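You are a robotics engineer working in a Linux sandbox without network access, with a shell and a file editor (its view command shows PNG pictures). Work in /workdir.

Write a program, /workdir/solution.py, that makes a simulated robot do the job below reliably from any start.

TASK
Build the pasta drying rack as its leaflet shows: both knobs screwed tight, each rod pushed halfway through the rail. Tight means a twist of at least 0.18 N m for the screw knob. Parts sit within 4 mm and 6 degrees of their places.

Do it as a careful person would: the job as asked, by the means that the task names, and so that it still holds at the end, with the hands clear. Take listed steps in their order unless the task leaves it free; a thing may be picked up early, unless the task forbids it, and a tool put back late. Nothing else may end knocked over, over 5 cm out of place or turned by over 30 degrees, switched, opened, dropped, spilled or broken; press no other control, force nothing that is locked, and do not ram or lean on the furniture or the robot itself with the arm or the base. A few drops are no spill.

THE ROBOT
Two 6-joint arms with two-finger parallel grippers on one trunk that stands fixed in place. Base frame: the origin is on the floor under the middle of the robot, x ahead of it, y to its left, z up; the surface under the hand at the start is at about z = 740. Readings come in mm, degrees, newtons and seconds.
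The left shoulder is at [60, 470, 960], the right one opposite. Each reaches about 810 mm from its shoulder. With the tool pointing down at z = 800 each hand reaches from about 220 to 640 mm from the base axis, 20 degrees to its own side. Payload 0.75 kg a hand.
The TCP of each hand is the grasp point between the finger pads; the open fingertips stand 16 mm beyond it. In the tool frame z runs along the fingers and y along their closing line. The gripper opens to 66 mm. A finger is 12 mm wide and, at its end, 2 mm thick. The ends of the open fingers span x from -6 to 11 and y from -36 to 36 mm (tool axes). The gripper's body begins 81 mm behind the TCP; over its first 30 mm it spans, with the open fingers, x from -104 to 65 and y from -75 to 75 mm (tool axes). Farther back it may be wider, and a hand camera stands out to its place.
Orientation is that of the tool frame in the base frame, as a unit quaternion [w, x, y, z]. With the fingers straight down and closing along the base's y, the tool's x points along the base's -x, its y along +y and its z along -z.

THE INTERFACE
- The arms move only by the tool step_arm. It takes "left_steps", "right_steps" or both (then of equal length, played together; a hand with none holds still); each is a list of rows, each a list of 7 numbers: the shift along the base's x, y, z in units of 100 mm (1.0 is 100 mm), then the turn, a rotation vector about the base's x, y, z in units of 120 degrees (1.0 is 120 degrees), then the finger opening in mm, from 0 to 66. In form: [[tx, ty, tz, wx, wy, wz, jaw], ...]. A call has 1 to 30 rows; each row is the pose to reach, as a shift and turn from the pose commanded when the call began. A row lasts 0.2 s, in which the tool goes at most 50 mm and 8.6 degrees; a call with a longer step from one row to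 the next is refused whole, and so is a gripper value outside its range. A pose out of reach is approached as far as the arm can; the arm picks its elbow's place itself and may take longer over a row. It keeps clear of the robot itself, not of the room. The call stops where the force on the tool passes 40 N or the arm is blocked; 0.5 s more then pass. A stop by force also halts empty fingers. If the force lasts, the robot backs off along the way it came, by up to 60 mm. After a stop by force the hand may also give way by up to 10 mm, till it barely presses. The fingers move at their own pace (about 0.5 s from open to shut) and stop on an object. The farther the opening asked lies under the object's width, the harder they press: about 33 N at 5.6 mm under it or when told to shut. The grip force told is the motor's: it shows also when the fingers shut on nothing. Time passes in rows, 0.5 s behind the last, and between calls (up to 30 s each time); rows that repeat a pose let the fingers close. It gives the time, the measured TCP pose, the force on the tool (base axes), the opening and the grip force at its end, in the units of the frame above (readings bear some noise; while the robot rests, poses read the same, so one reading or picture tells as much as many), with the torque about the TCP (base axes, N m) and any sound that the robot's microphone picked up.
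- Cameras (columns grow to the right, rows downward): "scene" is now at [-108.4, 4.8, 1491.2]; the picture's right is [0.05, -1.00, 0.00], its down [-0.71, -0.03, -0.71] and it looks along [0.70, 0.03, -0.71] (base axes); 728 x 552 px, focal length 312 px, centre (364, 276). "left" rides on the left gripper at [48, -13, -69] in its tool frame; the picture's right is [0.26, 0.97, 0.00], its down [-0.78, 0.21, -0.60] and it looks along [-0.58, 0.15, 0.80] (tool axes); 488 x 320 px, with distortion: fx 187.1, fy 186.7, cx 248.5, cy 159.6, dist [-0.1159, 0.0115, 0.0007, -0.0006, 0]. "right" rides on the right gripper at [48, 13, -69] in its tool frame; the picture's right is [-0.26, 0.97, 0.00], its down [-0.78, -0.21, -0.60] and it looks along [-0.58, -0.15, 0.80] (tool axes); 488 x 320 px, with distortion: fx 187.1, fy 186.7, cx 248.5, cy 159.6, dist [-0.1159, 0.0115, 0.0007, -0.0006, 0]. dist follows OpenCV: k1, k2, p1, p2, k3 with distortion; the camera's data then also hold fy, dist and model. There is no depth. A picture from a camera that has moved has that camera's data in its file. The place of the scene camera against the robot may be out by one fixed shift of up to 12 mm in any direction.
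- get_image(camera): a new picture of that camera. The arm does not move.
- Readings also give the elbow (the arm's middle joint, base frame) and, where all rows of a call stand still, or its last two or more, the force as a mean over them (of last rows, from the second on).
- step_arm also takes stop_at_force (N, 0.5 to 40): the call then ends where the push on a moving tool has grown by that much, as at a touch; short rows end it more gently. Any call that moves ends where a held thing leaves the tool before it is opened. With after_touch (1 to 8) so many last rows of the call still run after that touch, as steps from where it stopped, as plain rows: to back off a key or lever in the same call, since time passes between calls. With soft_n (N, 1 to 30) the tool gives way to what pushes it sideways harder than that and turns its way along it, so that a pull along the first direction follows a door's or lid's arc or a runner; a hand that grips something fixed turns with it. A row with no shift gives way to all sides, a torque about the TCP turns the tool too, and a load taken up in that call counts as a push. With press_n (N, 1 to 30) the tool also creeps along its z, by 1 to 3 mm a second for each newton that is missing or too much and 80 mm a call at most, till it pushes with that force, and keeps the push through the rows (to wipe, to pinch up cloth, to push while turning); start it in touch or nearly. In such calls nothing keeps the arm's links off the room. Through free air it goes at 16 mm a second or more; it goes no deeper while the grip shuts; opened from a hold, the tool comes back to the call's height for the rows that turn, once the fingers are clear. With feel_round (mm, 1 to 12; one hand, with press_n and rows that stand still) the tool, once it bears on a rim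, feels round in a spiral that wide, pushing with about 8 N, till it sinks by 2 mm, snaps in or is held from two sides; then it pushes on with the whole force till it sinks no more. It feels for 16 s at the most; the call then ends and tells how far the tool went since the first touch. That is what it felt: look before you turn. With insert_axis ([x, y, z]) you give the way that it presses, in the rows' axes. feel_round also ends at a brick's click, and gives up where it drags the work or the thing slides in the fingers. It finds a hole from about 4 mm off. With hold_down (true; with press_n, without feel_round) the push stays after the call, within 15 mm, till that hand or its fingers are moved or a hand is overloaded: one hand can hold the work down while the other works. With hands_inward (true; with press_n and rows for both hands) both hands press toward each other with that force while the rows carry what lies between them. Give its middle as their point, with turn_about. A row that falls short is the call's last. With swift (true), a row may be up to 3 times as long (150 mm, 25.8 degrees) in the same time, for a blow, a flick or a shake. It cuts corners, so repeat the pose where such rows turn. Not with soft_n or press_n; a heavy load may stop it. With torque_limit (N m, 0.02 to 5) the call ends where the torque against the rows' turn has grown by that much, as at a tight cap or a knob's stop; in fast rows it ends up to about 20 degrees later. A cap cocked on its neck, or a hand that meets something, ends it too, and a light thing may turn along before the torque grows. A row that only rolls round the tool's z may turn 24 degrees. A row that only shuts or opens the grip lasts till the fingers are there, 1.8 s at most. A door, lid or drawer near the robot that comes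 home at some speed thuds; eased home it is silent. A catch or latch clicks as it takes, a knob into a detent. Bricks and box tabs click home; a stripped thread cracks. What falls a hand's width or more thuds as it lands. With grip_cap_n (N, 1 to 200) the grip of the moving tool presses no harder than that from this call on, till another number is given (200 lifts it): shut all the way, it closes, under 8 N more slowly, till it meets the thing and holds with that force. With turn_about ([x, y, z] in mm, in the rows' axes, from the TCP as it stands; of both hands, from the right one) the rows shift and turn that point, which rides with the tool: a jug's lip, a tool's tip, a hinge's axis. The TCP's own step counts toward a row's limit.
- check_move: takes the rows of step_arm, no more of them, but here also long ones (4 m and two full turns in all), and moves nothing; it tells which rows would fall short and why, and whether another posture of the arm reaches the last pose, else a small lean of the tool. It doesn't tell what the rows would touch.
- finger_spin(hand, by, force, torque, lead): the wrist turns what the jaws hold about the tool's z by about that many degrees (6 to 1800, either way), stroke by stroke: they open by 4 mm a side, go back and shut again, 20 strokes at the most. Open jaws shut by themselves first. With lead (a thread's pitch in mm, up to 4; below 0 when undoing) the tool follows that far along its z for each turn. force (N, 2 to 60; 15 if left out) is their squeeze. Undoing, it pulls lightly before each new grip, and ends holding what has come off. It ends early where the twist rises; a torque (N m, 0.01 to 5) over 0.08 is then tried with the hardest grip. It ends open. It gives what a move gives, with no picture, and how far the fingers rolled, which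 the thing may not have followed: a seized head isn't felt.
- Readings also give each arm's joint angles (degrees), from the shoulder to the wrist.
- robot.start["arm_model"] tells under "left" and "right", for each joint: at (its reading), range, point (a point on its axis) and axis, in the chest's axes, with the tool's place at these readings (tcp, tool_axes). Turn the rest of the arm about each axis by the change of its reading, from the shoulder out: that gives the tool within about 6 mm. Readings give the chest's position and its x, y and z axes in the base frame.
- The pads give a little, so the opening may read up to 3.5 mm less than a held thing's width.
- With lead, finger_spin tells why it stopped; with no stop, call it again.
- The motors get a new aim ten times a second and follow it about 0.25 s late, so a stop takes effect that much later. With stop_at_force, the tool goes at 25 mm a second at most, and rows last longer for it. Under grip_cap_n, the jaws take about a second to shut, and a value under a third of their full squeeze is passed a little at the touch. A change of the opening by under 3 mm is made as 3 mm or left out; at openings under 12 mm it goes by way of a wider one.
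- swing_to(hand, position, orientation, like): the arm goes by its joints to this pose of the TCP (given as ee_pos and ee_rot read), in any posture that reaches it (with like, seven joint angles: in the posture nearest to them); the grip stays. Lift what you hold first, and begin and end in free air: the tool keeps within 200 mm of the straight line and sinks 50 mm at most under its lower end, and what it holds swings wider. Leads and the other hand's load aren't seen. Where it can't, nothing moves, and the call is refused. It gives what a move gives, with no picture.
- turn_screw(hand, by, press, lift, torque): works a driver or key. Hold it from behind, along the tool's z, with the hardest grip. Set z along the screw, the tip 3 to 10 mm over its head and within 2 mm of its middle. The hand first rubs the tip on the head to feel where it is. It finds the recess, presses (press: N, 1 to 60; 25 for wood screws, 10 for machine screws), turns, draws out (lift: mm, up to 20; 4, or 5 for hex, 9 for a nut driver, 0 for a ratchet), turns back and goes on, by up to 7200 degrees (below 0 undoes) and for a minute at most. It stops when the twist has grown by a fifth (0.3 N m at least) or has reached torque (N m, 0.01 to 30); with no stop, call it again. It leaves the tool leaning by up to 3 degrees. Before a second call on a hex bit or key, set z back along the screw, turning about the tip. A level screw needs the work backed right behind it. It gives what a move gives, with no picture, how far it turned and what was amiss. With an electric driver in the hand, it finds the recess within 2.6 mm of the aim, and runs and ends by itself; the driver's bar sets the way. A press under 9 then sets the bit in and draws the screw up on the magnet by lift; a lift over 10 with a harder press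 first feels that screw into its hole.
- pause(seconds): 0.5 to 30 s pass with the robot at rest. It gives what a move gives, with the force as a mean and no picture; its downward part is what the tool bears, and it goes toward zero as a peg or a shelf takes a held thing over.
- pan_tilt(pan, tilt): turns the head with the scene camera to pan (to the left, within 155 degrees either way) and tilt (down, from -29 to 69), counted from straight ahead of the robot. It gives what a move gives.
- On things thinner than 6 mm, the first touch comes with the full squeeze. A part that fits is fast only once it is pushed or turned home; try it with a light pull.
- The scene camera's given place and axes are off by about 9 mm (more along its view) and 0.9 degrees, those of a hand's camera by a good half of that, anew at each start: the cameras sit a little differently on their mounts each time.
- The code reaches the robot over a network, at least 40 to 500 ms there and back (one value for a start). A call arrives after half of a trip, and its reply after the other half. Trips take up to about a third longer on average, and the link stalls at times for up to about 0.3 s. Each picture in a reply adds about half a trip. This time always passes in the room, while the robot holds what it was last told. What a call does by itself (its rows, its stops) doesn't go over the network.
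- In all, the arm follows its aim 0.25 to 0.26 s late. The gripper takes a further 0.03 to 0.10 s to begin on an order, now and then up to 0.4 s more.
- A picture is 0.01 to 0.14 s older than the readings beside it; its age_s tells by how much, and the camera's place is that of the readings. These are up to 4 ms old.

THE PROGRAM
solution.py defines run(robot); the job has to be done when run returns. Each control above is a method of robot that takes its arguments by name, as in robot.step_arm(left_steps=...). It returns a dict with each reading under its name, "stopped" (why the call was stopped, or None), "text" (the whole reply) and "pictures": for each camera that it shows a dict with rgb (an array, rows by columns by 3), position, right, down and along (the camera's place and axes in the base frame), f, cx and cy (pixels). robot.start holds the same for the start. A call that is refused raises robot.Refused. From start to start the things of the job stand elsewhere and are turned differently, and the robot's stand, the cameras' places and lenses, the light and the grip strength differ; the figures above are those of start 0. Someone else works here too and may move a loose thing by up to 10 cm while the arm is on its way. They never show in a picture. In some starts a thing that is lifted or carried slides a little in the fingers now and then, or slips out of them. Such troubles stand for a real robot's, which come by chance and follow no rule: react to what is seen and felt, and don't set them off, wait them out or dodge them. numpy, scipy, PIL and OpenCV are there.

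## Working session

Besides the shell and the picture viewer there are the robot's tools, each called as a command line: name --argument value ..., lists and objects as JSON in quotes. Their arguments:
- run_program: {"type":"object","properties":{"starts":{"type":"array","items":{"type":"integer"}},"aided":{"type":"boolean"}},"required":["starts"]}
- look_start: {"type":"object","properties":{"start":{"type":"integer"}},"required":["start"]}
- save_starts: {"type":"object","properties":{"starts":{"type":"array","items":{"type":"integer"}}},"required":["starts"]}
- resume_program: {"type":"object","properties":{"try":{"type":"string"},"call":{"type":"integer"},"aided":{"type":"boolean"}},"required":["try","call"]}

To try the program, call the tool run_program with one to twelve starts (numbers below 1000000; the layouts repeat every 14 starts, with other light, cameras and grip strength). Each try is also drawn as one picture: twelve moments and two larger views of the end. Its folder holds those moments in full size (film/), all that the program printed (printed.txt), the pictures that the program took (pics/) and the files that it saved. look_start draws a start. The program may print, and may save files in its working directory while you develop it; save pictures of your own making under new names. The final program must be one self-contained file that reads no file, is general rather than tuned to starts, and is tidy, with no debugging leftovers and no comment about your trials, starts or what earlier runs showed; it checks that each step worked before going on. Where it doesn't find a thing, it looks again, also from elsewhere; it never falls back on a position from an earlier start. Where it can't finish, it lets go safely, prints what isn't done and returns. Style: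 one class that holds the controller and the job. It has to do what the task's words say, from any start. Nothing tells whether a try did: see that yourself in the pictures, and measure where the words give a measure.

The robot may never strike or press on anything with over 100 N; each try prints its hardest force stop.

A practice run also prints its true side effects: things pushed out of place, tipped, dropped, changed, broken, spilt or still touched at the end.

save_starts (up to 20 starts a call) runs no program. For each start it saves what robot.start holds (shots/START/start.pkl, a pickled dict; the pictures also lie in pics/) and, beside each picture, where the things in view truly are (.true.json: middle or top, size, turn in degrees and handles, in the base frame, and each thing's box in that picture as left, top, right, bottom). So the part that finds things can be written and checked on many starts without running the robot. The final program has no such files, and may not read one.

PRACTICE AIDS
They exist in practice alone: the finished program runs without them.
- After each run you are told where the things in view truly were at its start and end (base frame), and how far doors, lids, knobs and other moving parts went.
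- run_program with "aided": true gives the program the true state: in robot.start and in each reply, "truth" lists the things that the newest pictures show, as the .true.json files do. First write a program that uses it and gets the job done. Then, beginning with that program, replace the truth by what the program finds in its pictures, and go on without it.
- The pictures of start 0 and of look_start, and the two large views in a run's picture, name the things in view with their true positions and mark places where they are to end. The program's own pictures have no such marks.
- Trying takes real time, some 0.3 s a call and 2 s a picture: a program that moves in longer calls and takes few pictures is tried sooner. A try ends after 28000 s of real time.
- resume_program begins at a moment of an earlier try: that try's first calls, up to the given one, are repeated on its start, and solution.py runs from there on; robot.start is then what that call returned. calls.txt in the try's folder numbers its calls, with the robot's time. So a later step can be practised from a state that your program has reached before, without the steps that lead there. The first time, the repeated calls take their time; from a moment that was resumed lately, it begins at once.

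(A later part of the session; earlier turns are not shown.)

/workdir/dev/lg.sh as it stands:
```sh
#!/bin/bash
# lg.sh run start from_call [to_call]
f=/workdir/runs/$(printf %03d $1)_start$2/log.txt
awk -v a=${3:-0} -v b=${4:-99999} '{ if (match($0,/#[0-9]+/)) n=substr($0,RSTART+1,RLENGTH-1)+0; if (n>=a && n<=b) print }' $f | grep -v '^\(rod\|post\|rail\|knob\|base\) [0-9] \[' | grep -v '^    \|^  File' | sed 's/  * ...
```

```bash
cd /workdir && dev/lg.sh 28 136 150 300 | cut -c1-220 | head -170
```

```text
 #150 drive right t=273.2 (1.8) at [379.3 162.6 913.8] err [0.9 -1.2 -1.5] dq [-0.1 -0.3 1.1 0.7 -1.1 -1.4] F [-6.9, -10.0, -0.5] w 25.2 
 #151 look right dcam [0 0 -0.1 0 0 -0] post1:35/39
 #152 look left dcam [0 -0.1 0 0 0 -0] base1:121/129 rail1:52/53 post1:76/77
 offset [0.1 2.7 25.2 0.6 0.3 0] sd [0.65, 0.39]
 #153 drive right t=275.4 (2.2) at [381.8 164.8 910.8] err [3.4 1.1 7.5] dq [-0.1 -0.5 0.3 0.8 -1.2 -2.4] F [-1.5, -1.1, 3.9] w 25.2 
 #154 look right dcam [0 0 -0.1 0 0 -0] post1:35/38
 #155 look left dcam [0 -0.1 -0.1 0 0 -0] base1:119/127 rail1:55/55 post1:67/72
 offset [-4.5 7.2 22.4 1.7 1.2 0.5] sd [0.62, 0.37]
 #156 drive right t=277.9 (2.5) at [382.9 165.5 942.2] err [0.9 0.5 7.1] dq [-0.1 -0.9 1.2 1.8 -1.6 -1.2] F [-0.1, -0.1, -6.0] w 25.2 
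 #157 drive right t=279.1 (1.2) at [377.5 166.8 926.4] err [-0.9 3.2 0] dq [0.2 0.2 0 0.9 -1 -0.6] F [-8.1, -13.1, -1.5] w 25.2 
 #158 look right dcam [0 0 -0.1 0 0 -0] post1:33/36
 #159 look left dcam [0 -0.1 -0.1 0 0 -0] base1:130/136 rail1:54/55 post1:75/75
 offset [-4.9 -1.3 37.8 0 0.7 -0.2] sd [0.57, 0.36]
 #160 drive right t=280.8 (1.7) at [378.2 162.7 910.6] err [-0.2 -0.9 -4.7] dq [0 -0.1 1.2 0.9 -1.2 -2.5] F [1.4, 1.8, 3.8] w 25.2 
 #161 look right dcam [0 0 0 0 0 -0] post1:36/39
 #162 look left dcam [0 -0.1 0 0 0 0] base1:123/130 rail1:51/51 post1:59/63
 offset [0.6 2.4 21.9 1.2 0.1 0.8] sd [0.57, 0.35]
 #163 drive right t=282.9 (2.1) at [381 165.1 910.6] err [2.5 1.6 7.3] dq [-0.1 -0.3 -0.3 0.3 -0.5 -0.6] F [-7.6, -11.1, 3.4] w 25.2 
 #164 look right dcam [0 -0.1 0 -0.1 0 0] post1:37/39
 #165 look left dcam [0 0 0 0 0 0] base1:118/128 rail1:51/52 post1:64/66M(1.8mm,1.0d)
 offset [-2 3.2 22.2 0.5 -0.1 0.1] sd [2.01, 0.5]
 #166 drive right t=285.4 (2.5) at [381.4 164.8 941.4] err [0.8 -0.3 6.5] dq [-0.1 -0.8 1 1.4 -1 -1.3] F [-1.4, 0.6, -5.0] w 25.2 
 #167 drive left t=291.2 (5.8) at [414.4 250.3 834.2] err [-0.9 0.7 -1.8] dq [0.1 0.2 0.1 -0.3 0 0.1] F [-6.4, 0.6, 2.5] w 65.8 
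 #168 drive right t=292.6 (1.4) at [378.8 162.4 922.8] err [0.5 -0.7 -3.1] dq [0 -0.1 0.8 0.3 -0.9 -2] F [1.9, 1.3, 2.2] w 25.2 
 #169 look right dcam [0 0.1 0 0 0 -0] post1:36/38
 #170 look left dcam [-0.1 0 -0.1 0.1 0.1 0.1] base1:47/62 post1:45/45
 offset [0.6 4 34.5 1.5 0 0.7] sd [0.49, 0.34]
 #171 drive right t=294.3 (1.7) at [377.5 162.4 912.9] err [-0.7 -0.9 -2.2] dq [0.1 -0.2 0.9 0.4 -0.7 -1.3] F [1.0, 0.7, 2.5] w 25.2 
 #172 look right dcam [0 0 0 0 0 0] post1:36/38
 #173 look left dcam [-0.1 0.2 0 0 0 0] base1:44/59 post1:50/51
 offset [0.9 1.1 24.6 0.7 0 0.4] sd [0.43, 0.33]
 #174 drive right t=296.5 (2.2) at [376.2 163.6 902.2] err [-2 0.3 -0.9] dq [0.1 0 0.2 0.2 -0.1 -1.7] F [-1.2, -2.0, 2.4] w 25.2 
 #175 look right dcam [0 0 0 0 0 -0] post1:36/39
 #176 look left dcam [-0.3 0.1 -0.1 0.1 0 0] base1:45/59 post1:41/41
 offset [0.1 0.4 13.4 1.1 -0.1 1.1] sd [0.43, 0.34]
 #177 drive right t=298.6 (2.1) at [377.3 164.1 888.9] err [-0.9 0.9 4.8] dq [0 -0.4 0.1 0.7 0.1 -1.9] F [1.2, 0.5, 5.9] w 25.2 
 #178 look right dcam [-0.1 -0.2 0 0 0 -0.1] post1:32/39
 #179 look left dcam [0 0 0 0 0.1 -0] base1:47/60 post1:38/41
 offset [-1.9 1 0.3 0.9 0.4 1] sd [0.46, 0.36]
 #180 drive right t=300.0 (1.4) at [377.4 164.5 888.7] err [0.2 0.2 0.5] dq [-0.1 0 0.2 0.9 -0.1 -1.2] F [-4.4, -5.7, 4.6] w 25.2 
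 #182 drive right t=303.5 (1.6) at [375.1 149.1 909.1] err [-0.4 0.3 8.1] dq [0 -0.7 0.1 0.4 0.2 -2] F [8.0, 11.8, -2.4] w 50.1 
 #183 drive right t=305.2 (1.7) at [372.7 123 935.8] err [0.7 1.7 5.7] dq [0 -0.2 -0.4 0.6 0.1 -1.8] F [5.1, 7.7, -2.9] w 50.1 
 #184 look right dcam [0 -0.1 -0.1 0 0 -0] post1:47/48(0.1mm,1.1d)
 #185 look left dcam [-0.1 0 0 0 0 0] base1:44/57 post1:37/40
 final [-0.8 0.6 0 0.2 0.1 1.1] [0.6 0.1]
== CHECKPOINT set_post call 185 t=305.2
 #186 drive right t=308.7 (3.5) at [669.9 -192.8 910.3] err [-1.5 -2.7 -0.3] dq [-0.3 -0.3 0.7 0.8 0.4 -2.1] F [-9.9, -2.2, 1.6] w 66.1 
 #187 look right dcam [0.3 0.2 0.1 0 0 0] post2:63/69
 #188 drive right t=310.3 (1.6) at [692.7 -154.8 889.8] err [-1.9 1 3.3] dq [-0.2 -0.3 0.7 2.8 0.7 -2.2] F [-12.6, -3.9, 1.5] w 50.1 
 #189 look right dcam [0 -0.1 0 0 0 0] post2:57/57
 #190 drive right t=311.9 (1.6) at [702.4 -143.1 881] err [0.3 1.1 2.5] dq [-0.2 0.2 -0.4 1.6 0.7 -0.9] F [-6.9, -2.2, 1.8] w 50.1 
 #191 drive right t=312.9 (1.0) at [700.7 -143.1 884.8] err [-1.5 1.1 6.3] dq [0 -0.9 1.1 1.8 -0.1 -1.2] F [12.6, 3.5, -3.6] w 50.1 
 #192 drive right t=313.9 (1.0) at [702 -142.7 879.3] err [-0.2 1.4 0.8] dq [0.1 0 0.1 0.9 -0.2 -0.4] F [-12.9, -4.0, 2.1] w 50.1 
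 #193 drive right t=314.9 (1.0) at [702.9 -143.8 879.1] err [0.8 0.3 0.6] dq [-0.1 0.2 -0.2 0.9 0.1 -0.3] F [-12.3, -2.6, 2.7] w 50.1 
 #194 drive right t=316.3 (1.4) at [710.7 -134.4 870.8] err [0.9 -1.9 0.4] dq [-0.1 -0.2 0.5 0.5 -0.4 -0.3] F [-14.5, -3.8, 2.1] w 50.1 
 #195 drive right t=317.3 (1.0) at [710.3 -133.4 870.8] err [0.5 -0.8 0.3] dq [0 -0.2 0.4 0.5 -0.3 -0.2] F [-14.3, -5.7, 3.0] w 50.1 
 #197 drive right t=319.7 (1.4) at [711.4 -133 889.8] err [1.1 0.2 4] dq [0.1 -0.3 -0.1 -0.3 -0.3 0.1] F [14.8, 5.4, -4.9] w 25.2 
 #198 drive right t=321.3 (1.6) at [711.3 -133.6 923.2] err [-0.1 -0.6 -1.6] dq [0 -0.1 0.4 0 -0.3 -0.1] F [7.5, 2.2, -4.5] w 25.2 
 #199 look right dcam [0 0 0 0 0 -0] post2:52/52(1.1mm,0.4d)
 #200 drive right t=326.6 (5.3) at [342.1 -75.5 947.6] err [4.3 9.6 7.6] dq [0.3 1.3 -2.2 -2.1 1.5 3.4] F [3.1, 9.9, -3.7] w 25.2 
 #201 look right dcam [0 0 -0.1 0.1 0 0] rail1:128/129 post2:44/49
 #202 drive left t=332.0 (5.4) at [395.4 22.5 915.3] err [-0.7 -0.3 -1] dq [0.2 -0.3 0.6 -0.4 -0.5 0.3] F [-12.7, 10.2, -0.1] w 65.8 
 #203 drive right t=333.4 (1.4) at [341.8 -76.7 930.6] err [4 8.3 4.3] dq [0.3 1.5 -1.8 -2.2 1.4 2.4] F [0.1, 1.3, 2.4] w 25.2 
 #204 look right dcam [0.1 0 0.1 0 0 0] rail1:125/126 post2:43/48
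 #205 look left dcam [-0.5 -0.2 0.3 -0.1 0 -0.1] base1:134/136 rail1:113/116 post1:16/18w11 post2:76/84
 offset [7 12.6 42.3 1.7 -2.4 -0.4] sd [0.59, 0.35]
 #206 drive right t=335.4 (2.0) at [340.5 -79.6 919.1] err [2.5 5.4 3.7] dq [0.2 0.6 -0.7 -1.9 0.5 1.6] F [1.7, 9.1, -5.4] w 25.2 
 #207 look right dcam [0 0.1 0 0 0 0] rail1:124/126 post2:44/49
 #208 look left dcam [-0.1 -0.1 0.2 0 0 0] base1:131/131 rail1:115/119 post1:16/17 post2:79/85
 offset [4.9 8.2 30.8 1.2 -1.8 0.5] sd [0.5, 0.31]
 #209 drive right t=338.1 (2.7) at [341.2 -80 910.4] err [3.2 5 7] dq [0.2 0.4 -0.8 -2 1 1.4] F [-0.5, 1.0, 8.0] w 25.2 
 #210 look right dcam [0 0 0 0 0 0] rail1:128/129 post2:44/49
 #211 look left dcam [-0.2 -0.1 0.1 0 0 -0] base1:130/131 rail1:110/115 post1:15/16w6 post2:71/85
 offset [6.2 8 22 1.1 -2.1 0.3] sd [0.47, 0.3]
 #212 drive right t=340.5 (2.4) at [345 -76.4 945.4] err [4.8 3.5 10.4] dq [-0.1 0.4 -1.7 -1.2 1.8 1.7] F [0.7, 0.2, -5.0] w 25.2 
 #213 drive right t=341.9 (1.4) at [340.3 -80.2 929.9] err [2.2 4.8 3.5] dq [0.1 0.4 -0.7 -1.4 0.3 1.5] F [0.9, 9.2, -3.9] w 25.2 
 #214 look right dcam [0 0 0 0 0 -0] rail1:123/124 post2:44/49
 #215 look left dcam [-0.2 0.1 0 0 0 0] base1:140/141 rail1:110/114 post1:14/16w6 post2:74/86
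 offset [3.9 7.7 41.2 1.2 -1.3 0.1] sd [0.46, 0.3]
 #216 drive right t=344.0 (2.1) at [340.3 -81.8 914.1] err [2.2 3.1 -1.4] dq [0 1 -0.8 -0.8 0.4 0.7] F [0.4, 1.1, 2.2] w 25.2 
 #217 look right dcam [0 0 0 0 0 -0] rail1:115/116 post2:45/50
 #218 look left dcam [-0.1 0 0.2 0 0 0] base1:135/136 rail1:115/116 post1:14/16w6 post2:80/85
 offset [2.8 4 25.6 0.2 -0.8 -0.1] sd [0.43, 0.28]
 #219 drive right t=346.3 (2.3) at [340.8 -82.2 910.1] err [2.7 2.8 6.6] dq [0 0 -0.5 -1.2 0.7 2.8] F [-1.9, 1.9, 10.5] w 25.2 
 #220 look right dcam [0.1 0 0 0 0 0.1] rail1:118/121 post2:45/48
 #221 look left dcam [-0.1 0 0 0 0 0] base1:127/128 rail1:124/124 post1:15/16w6 post2:81/85M(1.7mm,0.7d)
 offset [3.1 9.1 22.3 2.8 -0.7 -1.2] sd [1.11, 0.5]
 #222 drive right t=348.8 (2.5) at [344.3 -78.8 944.7] err [4.4 3.4 10.2] dq [-0.1 0.3 -1.7 -0.9 1.7 0.7] F [-0.1, -0.1, -6.3] w 25.2 
 #223 drive left t=352.9 (4.1) at [416.2 -15.1 896.2] err [0.8 -1 -1.4] dq [0 0.7 -1.1 -0.1 0.2 0.1] F [1.9, -0.9, 2.2] w 65.8 
 #224 drive right t=354.4 (1.5) at [338 -83 924.9] err [-0.1 2 -0.9] dq [0.2 0.4 -0.2 -0.6 0.1 0.8] F [-0.5, -0.6, 1.4] w 25.2 
 #225 look right dcam [0.1 0.1 0 0 0 0] rail1:117/118 post2:45/48
 #226 look left dcam [0.2 -0.2 0.1 0.1 0 -0.1] base1:86/86 post1:26/26 post2:81/83
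 offset [-0.6 2.1 36.5 0 -0.3 0.2] sd [0.48, 0.31]
 #227 drive right t=356.2 (1.8) at [340.4 -81.4 918.8] err [2.4 3.8 3.6] dq [0.1 0.3 -0.3 -1.7 0.3 3.3] F [-0.5, 1.1, 1.5] w 25.2 
 #228 look right dcam [0 0 0 0 0 0] rail1:114/115 post2:46/49
 #229 look left dcam [0 0 0.1 0 0 -0] base1:82/82 post1:27/27 post2:84/85
 offset [4.4 10 30.7 2.7 -1.3 -0.6] sd [0.44, 0.29]
 #230 drive right t=358.8 (2.6) at [340.3 -82.7 910.1] err [2.3 2.5 6.8] dq [0 -0.3 -0.2 -1.3 0.3 0.8] F [-0.4, 1.9, 9.9] w 25.2 
 #231 look right dcam [0 0 0 0 0 -0] rail1:127/128 post2:45/48
 #232 look left dcam [0 -0.1 0.1 0 0 -0] base1:75/76 post1:28/28 post2:72/74
 offset [3.5 5.3 21.6 1 -1.1 0.4] sd [0.42, 0.28]
 #233 drive right t=361.1 (2.3) at [343.6 -78.3 944.4] err [4.2 4.1 9.4] dq [-0.1 0.3 -1.8 -0.5 1.3 0.4] F [0.7, 0.1, -6.2] w 25.2 
 #234 drive right t=362.5 (1.4) at [338.9 -86.1 926.8] err [0.9 -0.9 0.5] dq [-0.1 -0.1 0.3 -0.6 0 0.6] F [0.0, 0.7, 2.1] w 25.2 
 #235 look right dcam [0 0 0 0 0 -0] rail1:112/113 post2:46/48
 #236 look left dcam [0 0.1 0.1 0 0 -0] base1:93/93 post1:27/27 post2:77/79
 offset [0.9 0 38.3 0.3 -0.4 0.1] sd [0.41, 0.29]
 #237 drive right t=364.2 (1.7) at [338 -86.4 913.3] err [0 -1.1 -2] dq [0 0.2 0.1 0.1 0.1 2.7] F [-0.8, -3.9, 2.6] w 25.2 
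 #238 look right dcam [0 0 0 0 0 -0] rail1:108/109 post2:46/48
 #239 look left dcam [0 0 0 0 0 -0] base1:89/89 post1:27/27 post2:83/84
 offset [-1 3.5 24.9 2.1 0.1 -1.4] sd [0.39, 0.28]
 #240 drive right t=366.6 (2.4) at [341.4 -82.2 910] err [3.4 3.1 6.8] dq [-0.1 -0.2 -0.1 -1.8 0.2 0.5] F [-0.6, -0.7, 5.6] w 25.2 
 #241 look right dcam [0 0 0 0 0 -0] rail1:128/129 post2:45/48
 #242 look left dcam [0 -0.1 0 0 -0.1 -0] base1:78/78 post1:25/27 post2:69/72
 offset [5.6 5 21.9 0.6 -1.5 0.8] sd [0.39, 0.28]
 #243 drive right t=368.9 (2.3) at [344.6 -78.1 944.2] err [4 3.9 9.2] dq [-0.1 0.5 -2 -0.3 1.8 0] F [0.7, 0.7, -5.4] w 25.2 
 #244 drive left t=372.1 (3.2) at [380.5 8.2 880.9] err [0.1 -0.7 0.7] dq [0 0.1 -0.4 -0.1 0.3 0.2] F [9.4, -8.2, -1.9] w 65.8 
 #245 drive right t=373.5 (1.4) at [338.7 -83.8 929.3] err [0.7 1.4 3.1] dq [0 -0.1 -0.2 -0.3 0.2 0.2] F [1.8, 6.7, -3.7] w 25.2 
 #246 look right dcam [0 0 0 0 0 -0] rail1:117/118 post2:46/48
 #247 look left dcam [-0.1 0.1 0 0 -0.1 0.1] base1:102/103 rail1:127/131 post2:47/52
 offset [0 2.3 41 0.4 -0.4 0.2] sd [0.37, 0.31]
 #248 drive right t=375.5 (2.0) at [340.7 -82.4 919.3] err [2.6 2.9 4.1] dq [-0.1 0 -0.2 -1.3 0 2.4] F [-0.1, 1.6, 2.5] w 25.2 
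 #249 look right dcam [0 0 0 0 0 -0] rail1:119/120 post2:46/48
 #250 look left dcam [0.1 0 0 0 -0.1 0] base1:93/93 rail1:129/130 post2:58/60
 offset [3.5 8.1 31.1 2.2 -0.9 -0.2] sd [0.35, 0.3]
 #251 drive right t=378.0 (2.5) at [339.6 -85 910.1] err [1.6 0.1 6.9] dq [-0.1 -0.7 0.1 -0.7 0.2 0.6] F [-1.7, -5.1, 10.1] w 25.2 
 #252 look right dcam [0 0 0 0 0 -0] rail1:118/119 post2:46/48
 #253 look left dcam [0.1 -0.2 0 0 0 0] base1:100/100 rail1:128/131 post2:56/57
 offset [2.2 2.7 21.4 1 -0.6 0.1] sd [0.34, 0.31]
 #254 drive right t=380.4 (2.4) at [342 -82.1 942.2] err [3.1 2.7 7.2] dq [0 0.4 -1.5 -0.4 1.5 0.6] F [0.5, -0.5, -6.0] w 25.2 
 #255 drive right t=381.6 (1.2) at [338.2 -86.2 923.3] err [0.2 -1.1 -2.8] dq [-0.1 0.2 0.3 -0.2 -0.2 0.5] F [-1.1, -3.0, 1.7] w 25.2 
 #256 look right dcam [0 0 0 0 0 -0] rail1:104/105 post2:45/47
 #257 look left dcam [0 0 0.1 0 0 0] base1:104/104 rail1:125/131 post2:53/57
 offset [-1 -1 34.5 0 0.2 0] sd [0.35, 0.32]
 #258 drive right t=383.4 (1.8) at [340 -83.9 917.7] err [2 1.3 2.6] dq [-0.1 0 0 -1.1 0.1 2.4] F [-0.7, 1.5, 2.8] w 25.2 
 #259 look right dcam [0 0 0 0 0 -0] rail1:117/118 post2:45/47
 #260 look left dcam [0.1 0 0 0 0 0] base1:93/93 rail1:130/132 post2:59/62
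 offset [2.9 5.9 29.4 2 -0.8 -0.5] sd [0.34, 0.32]
 #261 drive right t=385.7 (2.3) at [339.8 -83.6 909.9] err [1.8 1.6 6.7] dq [-0.1 -0.6 -0.1 -0.7 0.1 0.2] F [-1.2, -4.7, 8.9] w 25.2 
 #262 look right dcam [0 0 0 0 0 -0] rail1:120/121 post2:46/48
 #263 look left dcam [0.1 0 0 0 0 0] base1:94/94 rail1:129/131 post2:58/59
 offset [1.9 3.9 21.7 0.8 -0.6 0.3] sd [0.33, 0.32]
 #264 drive right t=388.0 (2.3) at [342.1 -80.8 942.4] err [3.4 2.4 7.4] dq [-0.1 0.4 -1.6 -0.2 1.5 0.3] F [0.5, 0.6, -6.3] w 25.2 
 #265 drive left t=391.6 (3.6) at [404.6 0.1 923.7] err [-0.2 0.1 -0.1] dq [0 0 -0.1 -0.2 0.1 -0.2] F [-6.8, 5.5, 0.5] w 65.8 
 #266 drive right t=392.8 (1.2) at [338.5 -84.3 927] err [0.7 0.8 0.9] dq [-0.1 -0.1 -0.1 -0.1 -0.2 -0.1] F [-0.3, 0.5, 2.3] w 25.2 
 #267 look right dcam [0 0 0 0 0 -0] rail1:107/108 post2:47/49
 #268 look left dcam [0.4 0.4 -0.2 0.1 0 0] base1:81/81 post2:96/98
 offset [-0.6 1.3 38.3 0.2 0.1 0.2] sd [0.36, 0.3]
 #269 drive right t=394.5 (1.7) at [339.5 -83.2 916.5] err [1.6 2 1.4] dq [-0.1 0.1 -0.2 -0.8 -0.1 1.6] F [-1.2, 0.8, 1.8] w 25.2 
 #270 look right dcam [0 0 0 0 0 -0] rail1:121/123 post2:45/47
 #271 look left dcam [0 0.1 0.1 0 0 -0] base1:73/73 post2:94/98
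 offset [1.7 5.5 28.4 1.5 -0.4 -0.2] sd [0.35, 0.29]
 #272 drive right t=396.8 (2.3) at [340.4 -83.1 909.8] err [2.5 2.1 6.7] dq [-0.1 -0.4 -0.2 -1.1 0.2 1.6] F [-1.9, 1.5, 7.2] w 25.2 
 #273 look right dcam [0 0 0 0 0 -0] rail1:122/123 post2:46/48
 #274 look left dcam [0.1 0.1 0.1 0 0 -0] base1:72/72 post2:86/90
 offset [3.3 6.5 21.6 1.8 -0.9 -0.2] sd [0.35, 0.28]
 #275 drive right t=399.2 (2.4) at [342.4 -79.8 941.8] err [3.1 3.3 7] dq [-0.1 0.5 -1.8 -0.1 1.5 0.1] F [0.3, 0.4, -5.8] w 25.2 
 #276 drive right t=400.4 (1.2) at [338.5 -84.6 927.3] err [0.7 0.6 1.2] dq [0 0.1 -0.3 0 0.3 -0] F [-0.3, 0.0, 1.5] w 25.2 
 #277 look right dcam [0 0 0.1 0 0 -0] rail1:109/110 post2:45/47
 #278 look left dcam [-0.1 0.1 0.1 0.1 -0.1 -0] base1:84/84 post2:97/98
 offset [-0.3 0.9 38.9 0.1 -0.1 -0.2] sd [0.37, 0.28]
 #279 drive right t=402.1 (1.7) at [338.9 -84.8 915.7] err [1 0.4 0.6] dq [0 0.2 -0.2 -0.3 0.2 1.2] F [0.3, 1.7, 2.5] w 25.2 
 #280 look right dcam [0 0 0 0 0 0] rail1:110/111 post2:45/47
 #281 look left dcam [0 0 0 0.1 -0.1 0] base1:85/85 post2:93/97
 offset [1 2.6 27.3 1 -0.3 -0.6] sd [0.35, 0.27]
 #282 drive right t=404.5 (2.4) at [338.6 -85 910.2] err [0.7 0.2 7.2] dq [0 -0.8 0.2 -0.6 0.2 0.8] F [-1.2, -0.3, 7.2] w 25.2 
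 #283 look right dcam [0 0 0 0 0 -0] rail1:115/116 post2:46/48
 #284 look left dcam [0 0 0 0 0 0] base1:75/75 post1:11/11 post2:76/83
 offset [1.2 3 22 1.2 -0.6 -0.1] sd [0.35, 0.27]
 #285 drive right t=406.9 (2.4) at [340.5 -82.4 942.9] err [2.7 2.6 8] dq [0 0.3 -1.7 -0.1 1.6 0.3] F [0.2, -1.0, -5.3] w 25.2 
 #286 drive left t=409.1 (2.2) at [382.2 -21.8 853.4] err [-0.5 0.2 0.6] dq [0 -0.5 0.9 0.1 -0.4 -0.1] F [-12.8, 12.4, 0.8] w 65.8 
```

```bash
cd /workdir && cat dev/harness.py; ls runs/028_start136 | head -30; head -20 runs/028_start136/calls.txt | cut -c1-300
```

```text
# ================= dev harness
import pickle as _pk, time as _time, base64 as _b64, traceback as _tb, copy as _copy
np.set_printoptions(suppress=True,linewidth=250,precision=1)
_REAL=6000
_LOG=open('log.txt','w')
def log(*a):
    print(*a,file=_LOG); _LOG.flush()
class _Robot:
    def __init__(s,r): s.r=r; s.n=_CALL0; s.start=r.start; s.Refused=r.Refused; s.truth=None; s.said=set(); s.t0=_time.time()
    def __getattr__(s,k):
        f=getattr(s.r,k)
        def g(**kw):
            if _time.time()-s.t0>_REAL or _time.process_time()>500 or s.n-_CALL0>1500: raise KeyboardInterrupt('dev time guard')
            s.n+=1; r=f(**kw)
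            if k=='get_image': s.pic=r['pictures'][kw['camera']]; s.truth=r.get('truth')
            else:
                odd=[l for l in r['text'].split('\n') if not l.startswith(('time','left_','right_','chest','head','left joints','right joints'))]
                new=[l for l in odd if l not in s.said or 'so far' not in l]; s.said|=set(odd)
                if new: log(f'   #{s.n} {k} TEXT',new)
            return r
        return g
_SKIP=('robot','photos','moves')
class Dev(PastaRack):
    def state(s): return _pk.dumps({k:({a:b for a,b in v.items() if a not in('pictures','truth')} if k=='reply' else v) for k,v in s.__dict__.items() if k not in _SKIP})
    def mark(s,tag):
        log(f'== CHECKPOINT {tag} call {s.robot.n} t={s.reply["time"]}'); open(f'ck_{s.robot.n}.pkl','wb').write(s.state())
    def photo(s,camera):
        st=s.state(); v=super().photo(camera); v.camera=camera; v.n=s.robot.n
        pic=dict(s.robot.pic); pic['rgb']=cv2.imencode('.png',pic['rgb'])[1]
        _pk.dump(dict(camera=camera,state=st,pic=pic,truth=s.robot.truth),open(f'ph_{v.n:03d}.pkl','wb')); return v
    def track(s,view,names,play):
        before={n:s.where(n) for n in names}; T0=view.T
        r=super().track(view,names,play); _pk.dump((view.T,view.balls,r),open(f'fit_{view.n:03d}.pkl','wb'))
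        log(f' #{view.n} look {view.camera} dcam',twist(inv(T0)@view.T),' '.join(f"{n.replace(' ','')}:{x.matched}/{x.shown}{'w%d'%(100*x.wrong) if x.wrong>.05 else ''}{('M' if x.moved else '') if x.seen else '!'}"+(f"({gap(before[n],s.where(n))[0]:.1f}mm,{gap(before[n],s.where(n))[1]:.1f}d)" if gap(before[n],s.where(n))[0]>.9 or gap(before[n],s.where(n))[1]>.9 and n[0]!='k' else '') for n,x in r.items() if x.shown and (x.seen or x.shown>14)))
        return r
    def drive(s,hand,path,*a,**k):
        q0=s.q[hand]; t0=s.reply['time']; r=super().drive(hand,path,*a,**k); q=s.q[hand]
        e=s.where(hand)[:3,3]-s.true_links(hand,path[-1])[6,:3,3]
        s.moves.append((hand,q0,path[-1],q,joint_angles(hand,s.aim[hand]),s.heading[hand].copy(),k.get('push',a[1] if len(a)>1 else None) is None,np.r_[s.reply[hand+'_wrist_force'],s.reply[hand+'_wrist_torque']]))
        log(f' #{s.robot.n} drive {hand} t={s.reply["time"]} ({s.reply["time"]-t0:.1f}) at',s.where(hand)[:3,3],'err',e,'dq',q-path[-1],'F',s.reply[hand+'_wrist_force'],'w',s.opening[hand],'' if r else 'STOPPED')
        return r
    def search(s,kind,views,count,lies):
        t=_time.time(); r=super().search(kind,views,count,lies); log(f' search {kind} {len(r)}/{count} in {_time.time()-t:.1f}s',*[twist(T)[[0,1,2,5]] for T in r]); return r
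def _wrap(name):
    f=getattr(PastaRack,name)
    def g(s,*a,**k):
        s.mark(name+' '+' '.join(x for x in a if isinstance(x,str))); return f(s,*a,**k)
    setattr(Dev,name,g)
for _n in _MARKS:
    if hasattr(PastaRack,_n): _wrap(_n)
def run(robot):
    t=_time.time(); r=_Robot(robot)
    if _STATE:
        d=Dev.__new__(Dev); d.__dict__.update(_pk.loads(_b64.b64decode(_STATE))); d.robot=r
    else: d=Dev(r)
    d.moves=[]
    try: _main(d)
    except BaseException: log(_tb.format_exc()); print(_tb.format_exc()[-600:])
    d.mark('end'); _pk.dump(d.moves,open('moves.pkl','wb'))
    for n in d.parts(): log(n,twist(d.where(n)))
    print('real',round(_time.time()-t),'cpu',round(_time.process_time()))
calls.txt
ck_102.pkl
ck_116.pkl
ck_129.pkl
ck_185.pkl
ck_296.pkl
ck_309.pkl
ck_328.pkl
ck_365.pkl
ck_398.pkl
ck_43.pkl
ck_433.pkl
ck_489.pkl
ck_5.pkl
ck_526.pkl
ck_581.pkl
ck_62.pkl
ck_661.pkl
ck_706.pkl
ck_75.pkl
ck_752.pkl
ck_801.pkl
ck_845.pkl
ck_88.pkl
ck_890.pkl
ck_931.pkl
ck_949.pkl
film
film.png
fit_006.pkl
1 1.4 s step_arm
2 2.8 s step_arm
3 4.2 s swing_to
4 6.0 s swing_to
5 7.2 s pan_tilt
6 7.3 s get_image
7 8.6 s get_image
8 12.2 s step_arm
9 12.2 s get_image
10 16.6 s step_arm
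11 16.7 s get_image
12 23.1 s step_arm
13 26.2 s step_arm
14 26.4 s get_image
15 31.5 s step_arm
16 34.4 s step_arm
17 34.5 s get_image
18 38.5 s step_arm
19 38.6 s get_image
20 42.8 s step_arm
```

```bash
cd /workdir && dev/lg.sh 28 136 286 366 | grep -v ' look ' | cut -c1-200 | head -70; dev/lg.sh 28 147 114 240 | grep -v ' look ' | cut -c1-200 | head -60
```

```text
 #286 drive left t=409.1 (2.2) at [382.2 -21.8 853.4] err [-0.5 0.2 0.6] dq [0 -0.5 0.9 0.1 -0.4 -0.1] F [-12.8, 12.4, 0.8] w 65.8 
 #287 drive right t=410.3 (1.2) at [337 -85.8 926.1] err [-0.9 -0.5 0.1] dq [0.1 0 0.1 0 0.2 0.2] F [-0.3, -0.5, 1.7] w 25.2 
 offset [-1.8 -0.4 37.9 0.1 0 -0.1] sd [0.34, 0.29]
 #290 drive right t=412.0 (1.7) at [337.3 -85.3 916.5] err [-0.6 -0.1 1.5] dq [0.2 -0.1 0.1 -0.2 0.3 1.1] F [-0.2, 2.2, 2.2] w 25.2 
 offset [-0.7 1.8 28.2 0.9 -0.3 -0.4] sd [0.33, 0.28]
 #293 drive right t=414.4 (2.4) at [338.6 -83.5 910.6] err [0.7 1.7 7.5] dq [0.1 -0.8 0.1 -0.8 0.1 0.2] F [-3.7, -3.2, 11.0] w 25.2 
 offset [0.9 3.5 22.6 0.7 -0.6 0.5] sd [0.31, 0.25]
 #296 drive right t=416.8 (2.4) at [341 -80.4 943] err [3.4 3.1 8.2] dq [-0.1 0.4 -1.9 0.1 1.6 -0.2] F [0.3, 1.7, -6.0] w 25.2 
SETBACK the post 2 does not go in 
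== CHECKPOINT recover call 296 t=416.8
 #298 drive left t=421.8 (4.3) at [364.1 422 1178.2] err [1.4 0.1 1] dq [-0.2 0.3 -0.4 0.2 0.1 0.2] F [6.2, -1.8, 6.1] w 65.8 
 #301 drive right t=425.4 (2.0) at [383.3 -151.2 928.3] err [3.6 5.2 13.5] dq [-0.2 -0.5 -2.4 0.4 1.3 -0.4] F [-3.5, -7.9, 0.4] w 25.2 
 #303 drive right t=427.4 (2.0) at [381.2 -154.7 882] err [1.5 1.5 2] dq [-0.2 -0.6 0.1 0.2 -0.8 0] F [-0.2, 1.6, 1.8] w 25.2 
 #304 drive right t=429.0 (1.6) at [380.6 -155.2 870.8] err [0.9 0.9 2.3] dq [0 -0.5 0.2 -0.2 -0.4 -0.4] F [-2.3, -2.4, 7.0] w 25.2 
 #306 drive right t=431.4 (1.4) at [370.2 -139.9 887.2] err [3.3 4.3 9.1] dq [-0.2 -0.2 -1.8 0.1 1.1 -0.7] F [1.1, 0.3, -5.5] w 46.2 
 #307 drive right t=433.0 (1.6) at [348.4 -117 909.8] err [2 3.4 6.1] dq [-0.2 -0.2 -1.2 0.1 0.4 -0.5] F [0.8, -0.1, -3.7] w 46.2 
 #309 drive right t=436.7 (3.7) at [366 -415.2 1180.1] err [0.2 -1.1 1.4] dq [-0.1 -0.4 0.3 -0.2 -0.6 -0.3] F [6.3, 1.5, 5.2] w 66.1 
== CHECKPOINT scan call 309 t=436.7
 #312 drive left t=439.2 (2.5) at [416.1 305 1085.5] err [-0.8 -0.7 0.3] dq [0.2 -0.1 0.1 -0.1 0 0.4] F [-8.6, 2.3, -5.4] w 65.8 
 #314 drive left t=443.0 (3.8) at [453.5 194.1 1122.1] err [1.6 1.2 0.1] dq [-0.3 0 0 0.3 -0.2 -0.2] F [-8.4, 3.6, -3.0] w 65.8 
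 #316 drive left t=446.2 (3.2) at [247.2 71.4 1101.9] err [-1.3 -0.8 -0.5] dq [0 0 0 0.4 -0.1 -0.3] F [3.1, -9.8, 4.7] w 65.8 
 #318 drive left t=450.4 (4.2) at [360.8 421.6 1176.3] err [-1.5 -0.4 -0.9] dq [0.1 -0.1 0.2 0.1 0.3 0.1] F [5.0, -0.9, 0.5] w 65.8 
 #320 drive right t=454.5 (4.1) at [254.8 -262.2 1150.5] err [-0.3 -1.5 2.5] dq [0 -0.3 -0.2 -0.1 0.2 -0.1] F [0.3, -1.2, 0.8] w 66.1 
 #323 drive right t=463.0 (8.5) at [467.2 -319.5 1098] err [0 -0.7 2.2] dq [0 -0.1 -0.4 -0.4 0.2 0.1] F [-1.1, -0.3, 3.4] w 66.1 
 #325 drive right t=467.1 (4.1) at [377.5 -88.1 1111.9] err [0.4 -0.8 4] dq [0 -0.6 0.2 -0.5 -0.4 -0.4] F [-10.6, -9.9, -7.1] w 66.1 
 #327 drive right t=470.4 (3.3) at [368 -414.3 1179.5] err [1.7 0.6 1] dq [0.1 0.3 -0.4 0 0 0.1] F [7.1, 1.4, 5.6] w 66.1 
== CHECKPOINT set_post call 328 t=470.4
 #329 drive right t=474.5 (4.1) at [402.4 -166.3 958.7] err [5.8 2.9 5] dq [-0.1 0.4 -1.5 0 0.2 -0.2] F [-6.6, -5.7, -1.7] w 66.1 
 #331 drive right t=476.2 (1.7) at [390.7 -162 905.8] err [0.1 1.3 -0.6] dq [0 0.2 -0.1 0.2 -0.1 -0.1] F [1.1, 0.6, 3.2] w 50.1 
 #333 drive right t=477.6 (1.4) at [387.4 -161.5 890.7] err [-1.3 -0.2 0.1] dq [0 -0.1 0.1 0.2 0.2 0.1] F [1.0, 0.7, 3.2] w 50.1 
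 #334 drive right t=478.6 (1.0) at [387.4 -161.6 888.8] err [-1.3 -0.2 -1.8] dq [0 0 0.4 0.1 -0.3 0.1] F [1.6, 1.4, 3.5] w 50.1 
 #335 drive right t=479.6 (1.0) at [389.8 -159.5 893.1] err [1.1 1.9 2.5] dq [0.1 0 -0.6 0 0.3 0.1] F [-6.1, -5.7, -1.1] w 50.1 
 #336 drive right t=480.6 (1.0) at [389.1 -163 889] err [0.4 -1.6 -1.6] dq [-0.3 0 0.3 0.2 -0.2 -0.2] F [2.2, 3.2, 2.5] w 50.1 
 #337 drive right t=481.6 (1.0) at [389.3 -161.2 890.8] err [0.6 0.2 0.1] dq [0 0.1 -0.2 0.1 0.1 0.2] F [-4.6, -4.9, 0.0] w 50.1 
 #338 drive right t=483.0 (1.4) at [387.4 -159.7 875.5] err [0.9 -0.1 0.6] dq [0 0 -0.2 -0.1 0.1 0.1] F [0.7, 0.7, 2.9] w 50.1 
 #340 drive right t=485.4 (1.4) at [387.5 -158.5 890.3] err [0.5 1.3 0.6] dq [0 0.1 -0.3 0.2 0.1 -0.2] F [0.7, 0.2, -6.1] w 25.2 
 #341 drive right t=487.0 (1.6) at [387.5 -157.7 925.1] err [0.1 0.8 -0.2] dq [0.1 0.1 -0.1 0 -0.1 0.2] F [0.2, 0.2, -6.0] w 25.2 
 #343 drive right t=489.9 (2.9) at [348.6 -86.6 946.1] err [1.1 1.9 1.3] dq [0 -0.1 -0.1 0.1 -0.5 0] F [-2.2, -3.7, -1.1] w 25.2 
 #345 drive left t=495.1 (5.2) at [250.8 -22.5 857.6] err [-1.9 1.6 -3] dq [0.1 0 0.5 -0.2 -0.3 0.7] F [-0.4, -2.1, 2.8] w 65.8 
 #346 drive right t=496.3 (1.2) at [347.3 -89.7 931.3] err [0 -1 0.8] dq [0 -0.2 0.1 -0.2 0.1 0.1] F [0.5, -0.8, 2.4] w 25.2 
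 #349 drive left t=503.5 (7.2) at [416.1 -16.5 840.3] err [0 1.2 0.4] dq [0 -0.6 0.8 -0.4 -0.4 -0.2] F [-12.5, 9.8, 2.4] w 65.8 
 offset [2.3 -2.3 36.2 -0.3 -0.5 -0] sd [0.48, 0.32]
 #351 drive right t=505.0 (1.5) at [348.6 -88.8 918.7] err [0.6 -0.4 -1] dq [0 0.2 -0.2 -0.1 0.3 -0] F [0.3, 0.9, 3.1] w 25.2 
 offset [1.2 0.5 25.6 0 -0.3 0.1] sd [0.36, 0.3]
 #354 drive right t=507.4 (2.4) at [348.1 -89.7 907.6] err [0.6 -1.3 -0.1] dq [-0.1 -0.1 0.2 -0.1 -0.1 0] F [-1.4, -0.3, 2.7] w 25.2 
 offset [1 0.5 14.6 0.1 0 -0.3] sd [0.33, 0.26]
 #357 drive right t=509.7 (2.3) at [349.2 -87.9 892.3] err [1.8 0.6 3.6] dq [-0.1 -0.2 -0.4 0 0.2 -0.1] F [1.0, 2.2, 12.0] w 25.2 
 offset [-1.8 1.4 -1 0.2 0.4 -0.2] sd [0.32, 0.25]
 #360 drive right t=511.4 (1.7) at [349.4 -87.1 892.2] err [1.1 0.6 0.4] dq [-0.1 0.1 -0.2 0.1 -0.1 -0.2] F [3.1, 3.4, 10.3] w 25.2 
 #362 drive right t=513.8 (1.4) at [349.8 -90.2 912.7] err [0.7 1.2 1.4] dq [0 0.1 -0.5 0 0.4 -0.2] F [0.5, 0.0, -6.0] w 50.1 
 #363 drive right t=515.4 (1.6) at [348.6 -97.2 948.4] err [-0.1 -0.7 1.3] dq [0 -0.2 0.1 0 0.1 -0] F [0.7, 0.7, -4.4] w 50.1 
 final [-1.4 0.8 -0.1 0.1 0.5 -0] [0.6 0.1]
== CHECKPOINT set_rail call 365 t=515.4
 #366 drive right t=519.9 (4.5) at [547.4 -243.5 839.3] err [-0.5 2.5 1.6] dq [0.3 -0.1 -0.1 0 0.1 0.6] F [-8.3, -3.7, 1.8] w 66.1 
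== CHECKPOINT set_post call 114 t=252.1
 #115 drive left t=258.3 (6.2) at [358.5 414.3 1179.7] err [-1.1 -0.3 -0.2] dq [0 0 -0.1 0.1 0.4 0.3] F [7.6, -1.3, 6.8] w 36.6 
 #117 drive right t=265.4 (7.1) at [248.1 -89.1 955.3] err [0.4 -0.9 0.3] dq [-0.1 -0.1 0.1 0 0.1 0.1] F [0.3, -1.0, 2.9] w 65.7 
 #119 drive right t=267.6 (2.2) at [247.2 -87.4 907.9] err [-0.9 0.3 0.9] dq [0.2 -0.1 -0.1 -0.1 0.2 -0] F [1.2, 1.1, 3.4] w 49.6 
 #121 drive right t=269.7 (2.1) at [247.4 -87 890.8] err [-0.7 0.7 -0.2] dq [0.1 0 0 0 -0.1 0.2] F [0.8, 0.8, 3.3] w 49.6 
 #122 drive right t=271.3 (1.6) at [248.8 -88.1 875.1] err [0.7 -0.4 0.1] dq [-0.1 0 0 0 0.1 0.2] F [-0.7, 0.5, 2.1] w 49.6 
 #124 drive right t=274.7 (1.6) at [249.2 -87.2 889.8] err [0.5 1 0.1] dq [0 0.1 -0.2 -0.1 0 0.2] F [-0.5, 0.7, -4.5] w 25.1 
 #125 drive right t=276.5 (1.8) at [249.4 -87.8 924.7] err [0.2 -0.6 -0.2] dq [-0.1 0 0.1 0 0 -0] F [-0.5, 1.0, -5.9] w 25.1 
 #127 drive right t=278.8 (2.3) at [358.6 -73.7 942.5] err [0.2 -1.4 -2.2] dq [-0.2 -0.1 0.6 0.2 -0.5 -0.6] F [-5.9, -9.0, -4.0] w 25.1 
 #129 drive left t=284.2 (5.4) at [386.6 15.6 856.2] err [4 -1.5 6.1] dq [-0.2 -0.2 -0.7 0.1 0.2 0.6] F [-9.1, 6.7, 2.8] w 66.0 
 #130 drive right t=285.6 (1.4) at [359.5 -73.7 929.1] err [1.2 -1.4 -1.5] dq [-0.1 0.2 0 -0.2 0.1 -0.3] F [1.5, 0.1, 2.6] w 25.1 
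 offset [2.8 -1.6 36.4 -0.3 -0.1 0.2] sd [0.39, 0.46]
 #133 drive right t=288.3 (2.7) at [358 -72.8 915.8] err [-0.3 -0.4 -3.8] dq [0 0.3 0.2 0 -0.2 -0.1] F [0.9, 2.8, 2.6] w 25.1 
 offset [1 -0.4 22.3 -0.2 0.1 0.1] sd [0.35, 0.44]
 #136 drive right t=291.2 (2.9) at [358.8 -71.1 912.9] err [0.5 1.3 5.3] dq [0 -0.4 -0.4 0.1 0.3 -0.1] F [4.4, 5.1, 14.6] w 25.1 
 offset [0.8 1.3 21.4 -0.1 0.5 -1.2] sd [0.52, 0.66]
 #139 drive right t=294.5 (3.3) at [360.4 -69.3 939.4] err [0.2 1.4 1] dq [0 0.2 -0.6 0.1 0.4 0] F [0.5, 1.3, -5.8] w 25.1 
 #140 drive right t=295.9 (1.4) at [358.3 -72 929.2] err [0.2 0.1 -0.2] dq [0 0.1 -0.2 0 0.2 0.1] F [7.6, 8.9, -0.9] w 25.1 
 offset [2 0.7 37.3 -0.1 -0.1 0.1] sd [0.42, 0.48]
 #143 drive right t=298.6 (2.7) at [357 -73.6 916.9] err [-1.2 -1.4 -2] dq [0 -0.3 1 0 -0.7 -0.1] F [1.3, 1.4, 2.4] w 25.1 
 offset [0.8 -1 24.5 0 -0.2 0.3] sd [0.36, 0.3]
 #146 drive right t=301.8 (3.2) at [357.5 -71.8 912.1] err [-0.7 0.6 4.9] dq [0.1 -0.5 -0.1 -0.1 0.2 0.1] F [1.6, 1.2, 11.1] w 25.1 
 offset [0.4 0.4 20 -0.2 0.2 -0] sd [0.66, 0.38]
 #149 drive right t=305.0 (3.2) at [358 -70.7 940.7] err [-0.9 0.9 1.7] dq [0.2 -0.3 0.1 0 -0.2 0.3] F [-0.2, 0.3, -5.0] w 25.1 
 #150 drive left t=309.0 (4.0) at [392.9 14.7 861] err [1.1 0.6 0.5] dq [-0.1 0 -0.3 -0.4 0.1 0.2] F [-12.0, 8.9, 2.6] w 66.0 
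 #151 drive right t=310.4 (1.4) at [359.2 -71.7 929.7] err [1.2 0.8 -0.3] dq [-0.1 0.3 -0.5 0 0.2 0.1] F [-0.7, -1.1, 1.3] w 25.1 
 offset [2.8 1 37.6 -0.1 -0.2 0.3] sd [0.4, 0.34]
 #154 drive right t=313.2 (2.8) at [359 -72.4 919.8] err [0.9 0.1 0.7] dq [0 0.2 -0.4 -0.1 0.3 0.3] F [0.9, 1.4, 2.8] w 25.1 
 offset [2.5 0.3 27.6 -0.1 -0.2 -0.3] sd [0.33, 0.33]
 #157 drive right t=316.5 (3.3) at [359.2 -72 913.9] err [1.1 0.5 6.8] dq [0 -0.5 -0.5 -0.2 0.5 0.3] F [1.3, 2.0, 14.3] w 25.1 
 offset [3.4 1.3 21.6 0.2 -0.5 -0.2] sd [0.3, 0.33]
 #160 drive right t=319.9 (3.4) at [359.8 -71.1 941.1] err [-0.5 0.7 1.8] dq [0.1 0 -0.4 0.1 0.5 0.1] F [-0.2, 0.3, -6.2] w 25.1 
 #161 drive right t=321.3 (1.4) at [357.1 -72.8 931.9] err [-1.1 -0.2 1.6] dq [0.1 -0.4 0.4 0 -0.2 0.2] F [1.0, 1.0, 2.7] w 25.1 
 offset [0.8 0.7 39.5 0.2 -0.2 -0.1] sd [0.31, 0.31]
 #164 drive right t=324.2 (2.9) at [356.9 -72.7 919.6] err [-1.3 0 0.4] dq [0.1 -0.3 0.4 0 -0.2 -0.1] F [-0.6, 2.1, 2.8] w 25.1 
 offset [0.7 0.8 27.3 0.1 -0.2 0] sd [0.28, 0.29]
 #167 drive right t=327.5 (3.3) at [359.2 -71.7 912.5] err [1.1 0.9 5.4] dq [0 -0.3 -0.6 0 0.5 -0] F [1.8, 4.2, 14.1] w 25.1 
 offset [1.1 1 20.2 -0.2 0.6 -0.1] sd [0.6, 0.81]
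 #170 drive right t=330.9 (3.4) at [360.4 -71 940.5] err [-0.1 0.5 1.3] dq [0 -0.2 0.1 0.1 -0.1 -0] F [0.1, 1.4, -5.8] w 25.1 
 #172 drive left t=341.3 (10.4) at [243.7 -24.1 877.6] err [-1.1 -0.9 -0.1] dq [0.1 0.1 -0.2 0.1 0.1 0.1] F [-1.0, 10.2, 2.2] w 66.0 
 #173 drive right t=342.8 (1.5) at [358.9 -71.8 933.3] err [0.8 1 3] dq [-0.1 0 -0.5 0.2 0.3 -0.3] F [6.6, 9.3, -0.9] w 25.1 
 offset [2.6 1.8 42.1 0.4 -0.1 -0.4] sd [0.41, 0.33]
 #176 drive right t=345.7 (2.9) at [358.5 -71.8 917.8] err [0.9 0.5 -0.2] dq [0 0.2 -0.3 -0.1 0.1 0.2] F [1.0, 0.7, 2.5] w 25.1 
 offset [2.9 0.7 26.8 0 -0.1 -0.5] sd [0.35, 0.28]
 #179 drive right t=349.0 (3.3) at [359.8 -70.8 913.7] err [2.4 1.4 7.9] dq [0 -0.4 -0.8 -0.4 0.6 0.3] F [2.6, 2.7, 16.2] w 25.1 
 offset [3 1.8 23.4 0.1 0.5 -0.4] sd [0.59, 0.39]
 #182 drive right t=352.3 (3.3) at [360.5 -69.4 938.8] err [-0.8 1 1.6] dq [0.2 -0.1 -0.2 -0.1 0.2 -0] F [0.4, -0.4, -6.1] w 25.1 
 #183 drive right t=353.7 (1.4) at [355.8 -71.6 928.7] err [-1.2 0.4 0.5] dq [0.1 0 -0.2 0.2 0.4 -0.3] F [6.6, 10.4, -0.4] w 25.1 
 offset [0.5 0.4 38.4 -0.1 0 0.7] sd [0.42, 0.27]
 #186 drive right t=356.4 (2.7) at [356.2 -71.4 916.4] err [-0.5 0.4 -0.8] dq [0.1 0.1 0 0 0 -0] F [1.4, 0.6, 2.6] w 25.1 
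 offset [0.9 0.7 26 -0.1 -0.1 0.1] sd [0.36, 0.25]
 #189 drive right t=359.6 (3.2) at [357.5 -71.1 911.6] err [0.8 0.7 6.3] dq [0.1 -0.5 -0.4 -0.3 0.4 0.1] F [2.5, 2.1, 15.9] w 25.4 
 offset [1.7 -0.6 21.2 -0.7 0 -0.5] sd [0.82, 0.52]
 #192 drive right t=362.9 (3.3) at [359.3 -70 939.9] err [0.5 1 2.5] dq [0.1 -0.1 -0.4 -0.2 0.2 0] F [0.6, 0.2, -5.8] w 25.1 
 #193 drive left t=371.1 (8.2) at [398.7 3.9 879.5] err [-0.5 -1.3 1.2] dq [0 -0.1 0.2 0.5 -0.3 -0.2] F [-11.3, 9.6, 0.6] w 66.0 
 #194 drive right t=372.5 (1.4) at [356.5 -71.2 929.7] err [-0.5 0.9 1.3] dq [0.1 0 -0.3 -0.1 0.3 -0.1] F [7.3, 10.3, -0.6] w 25.1 
 offset [0.4 3.8 38.1 0.9 -0.1 0.9] sd [0.46, 0.55]
 #197 drive right t=375.3 (2.8) at [357.1 -72.3 917.9] err [-0.3 0.3 -0.6] dq [0.1 0.1 -0.1 -0.1 0.1 0.1] F [1.3, 0.7, 2.8] w 25.1 
 offset [1.4 0.5 26.5 -0.2 -0.2 0] sd [0.36, 0.48]
 #200 drive right t=378.4 (3.1) at [358.1 -71.9 911.7] err [0.6 0.8 5.2] dq [0.1 -0.4 -0.4 -0.4 0.4 0.3] F [1.3, 3.4, 14.4] w 25.1 
```

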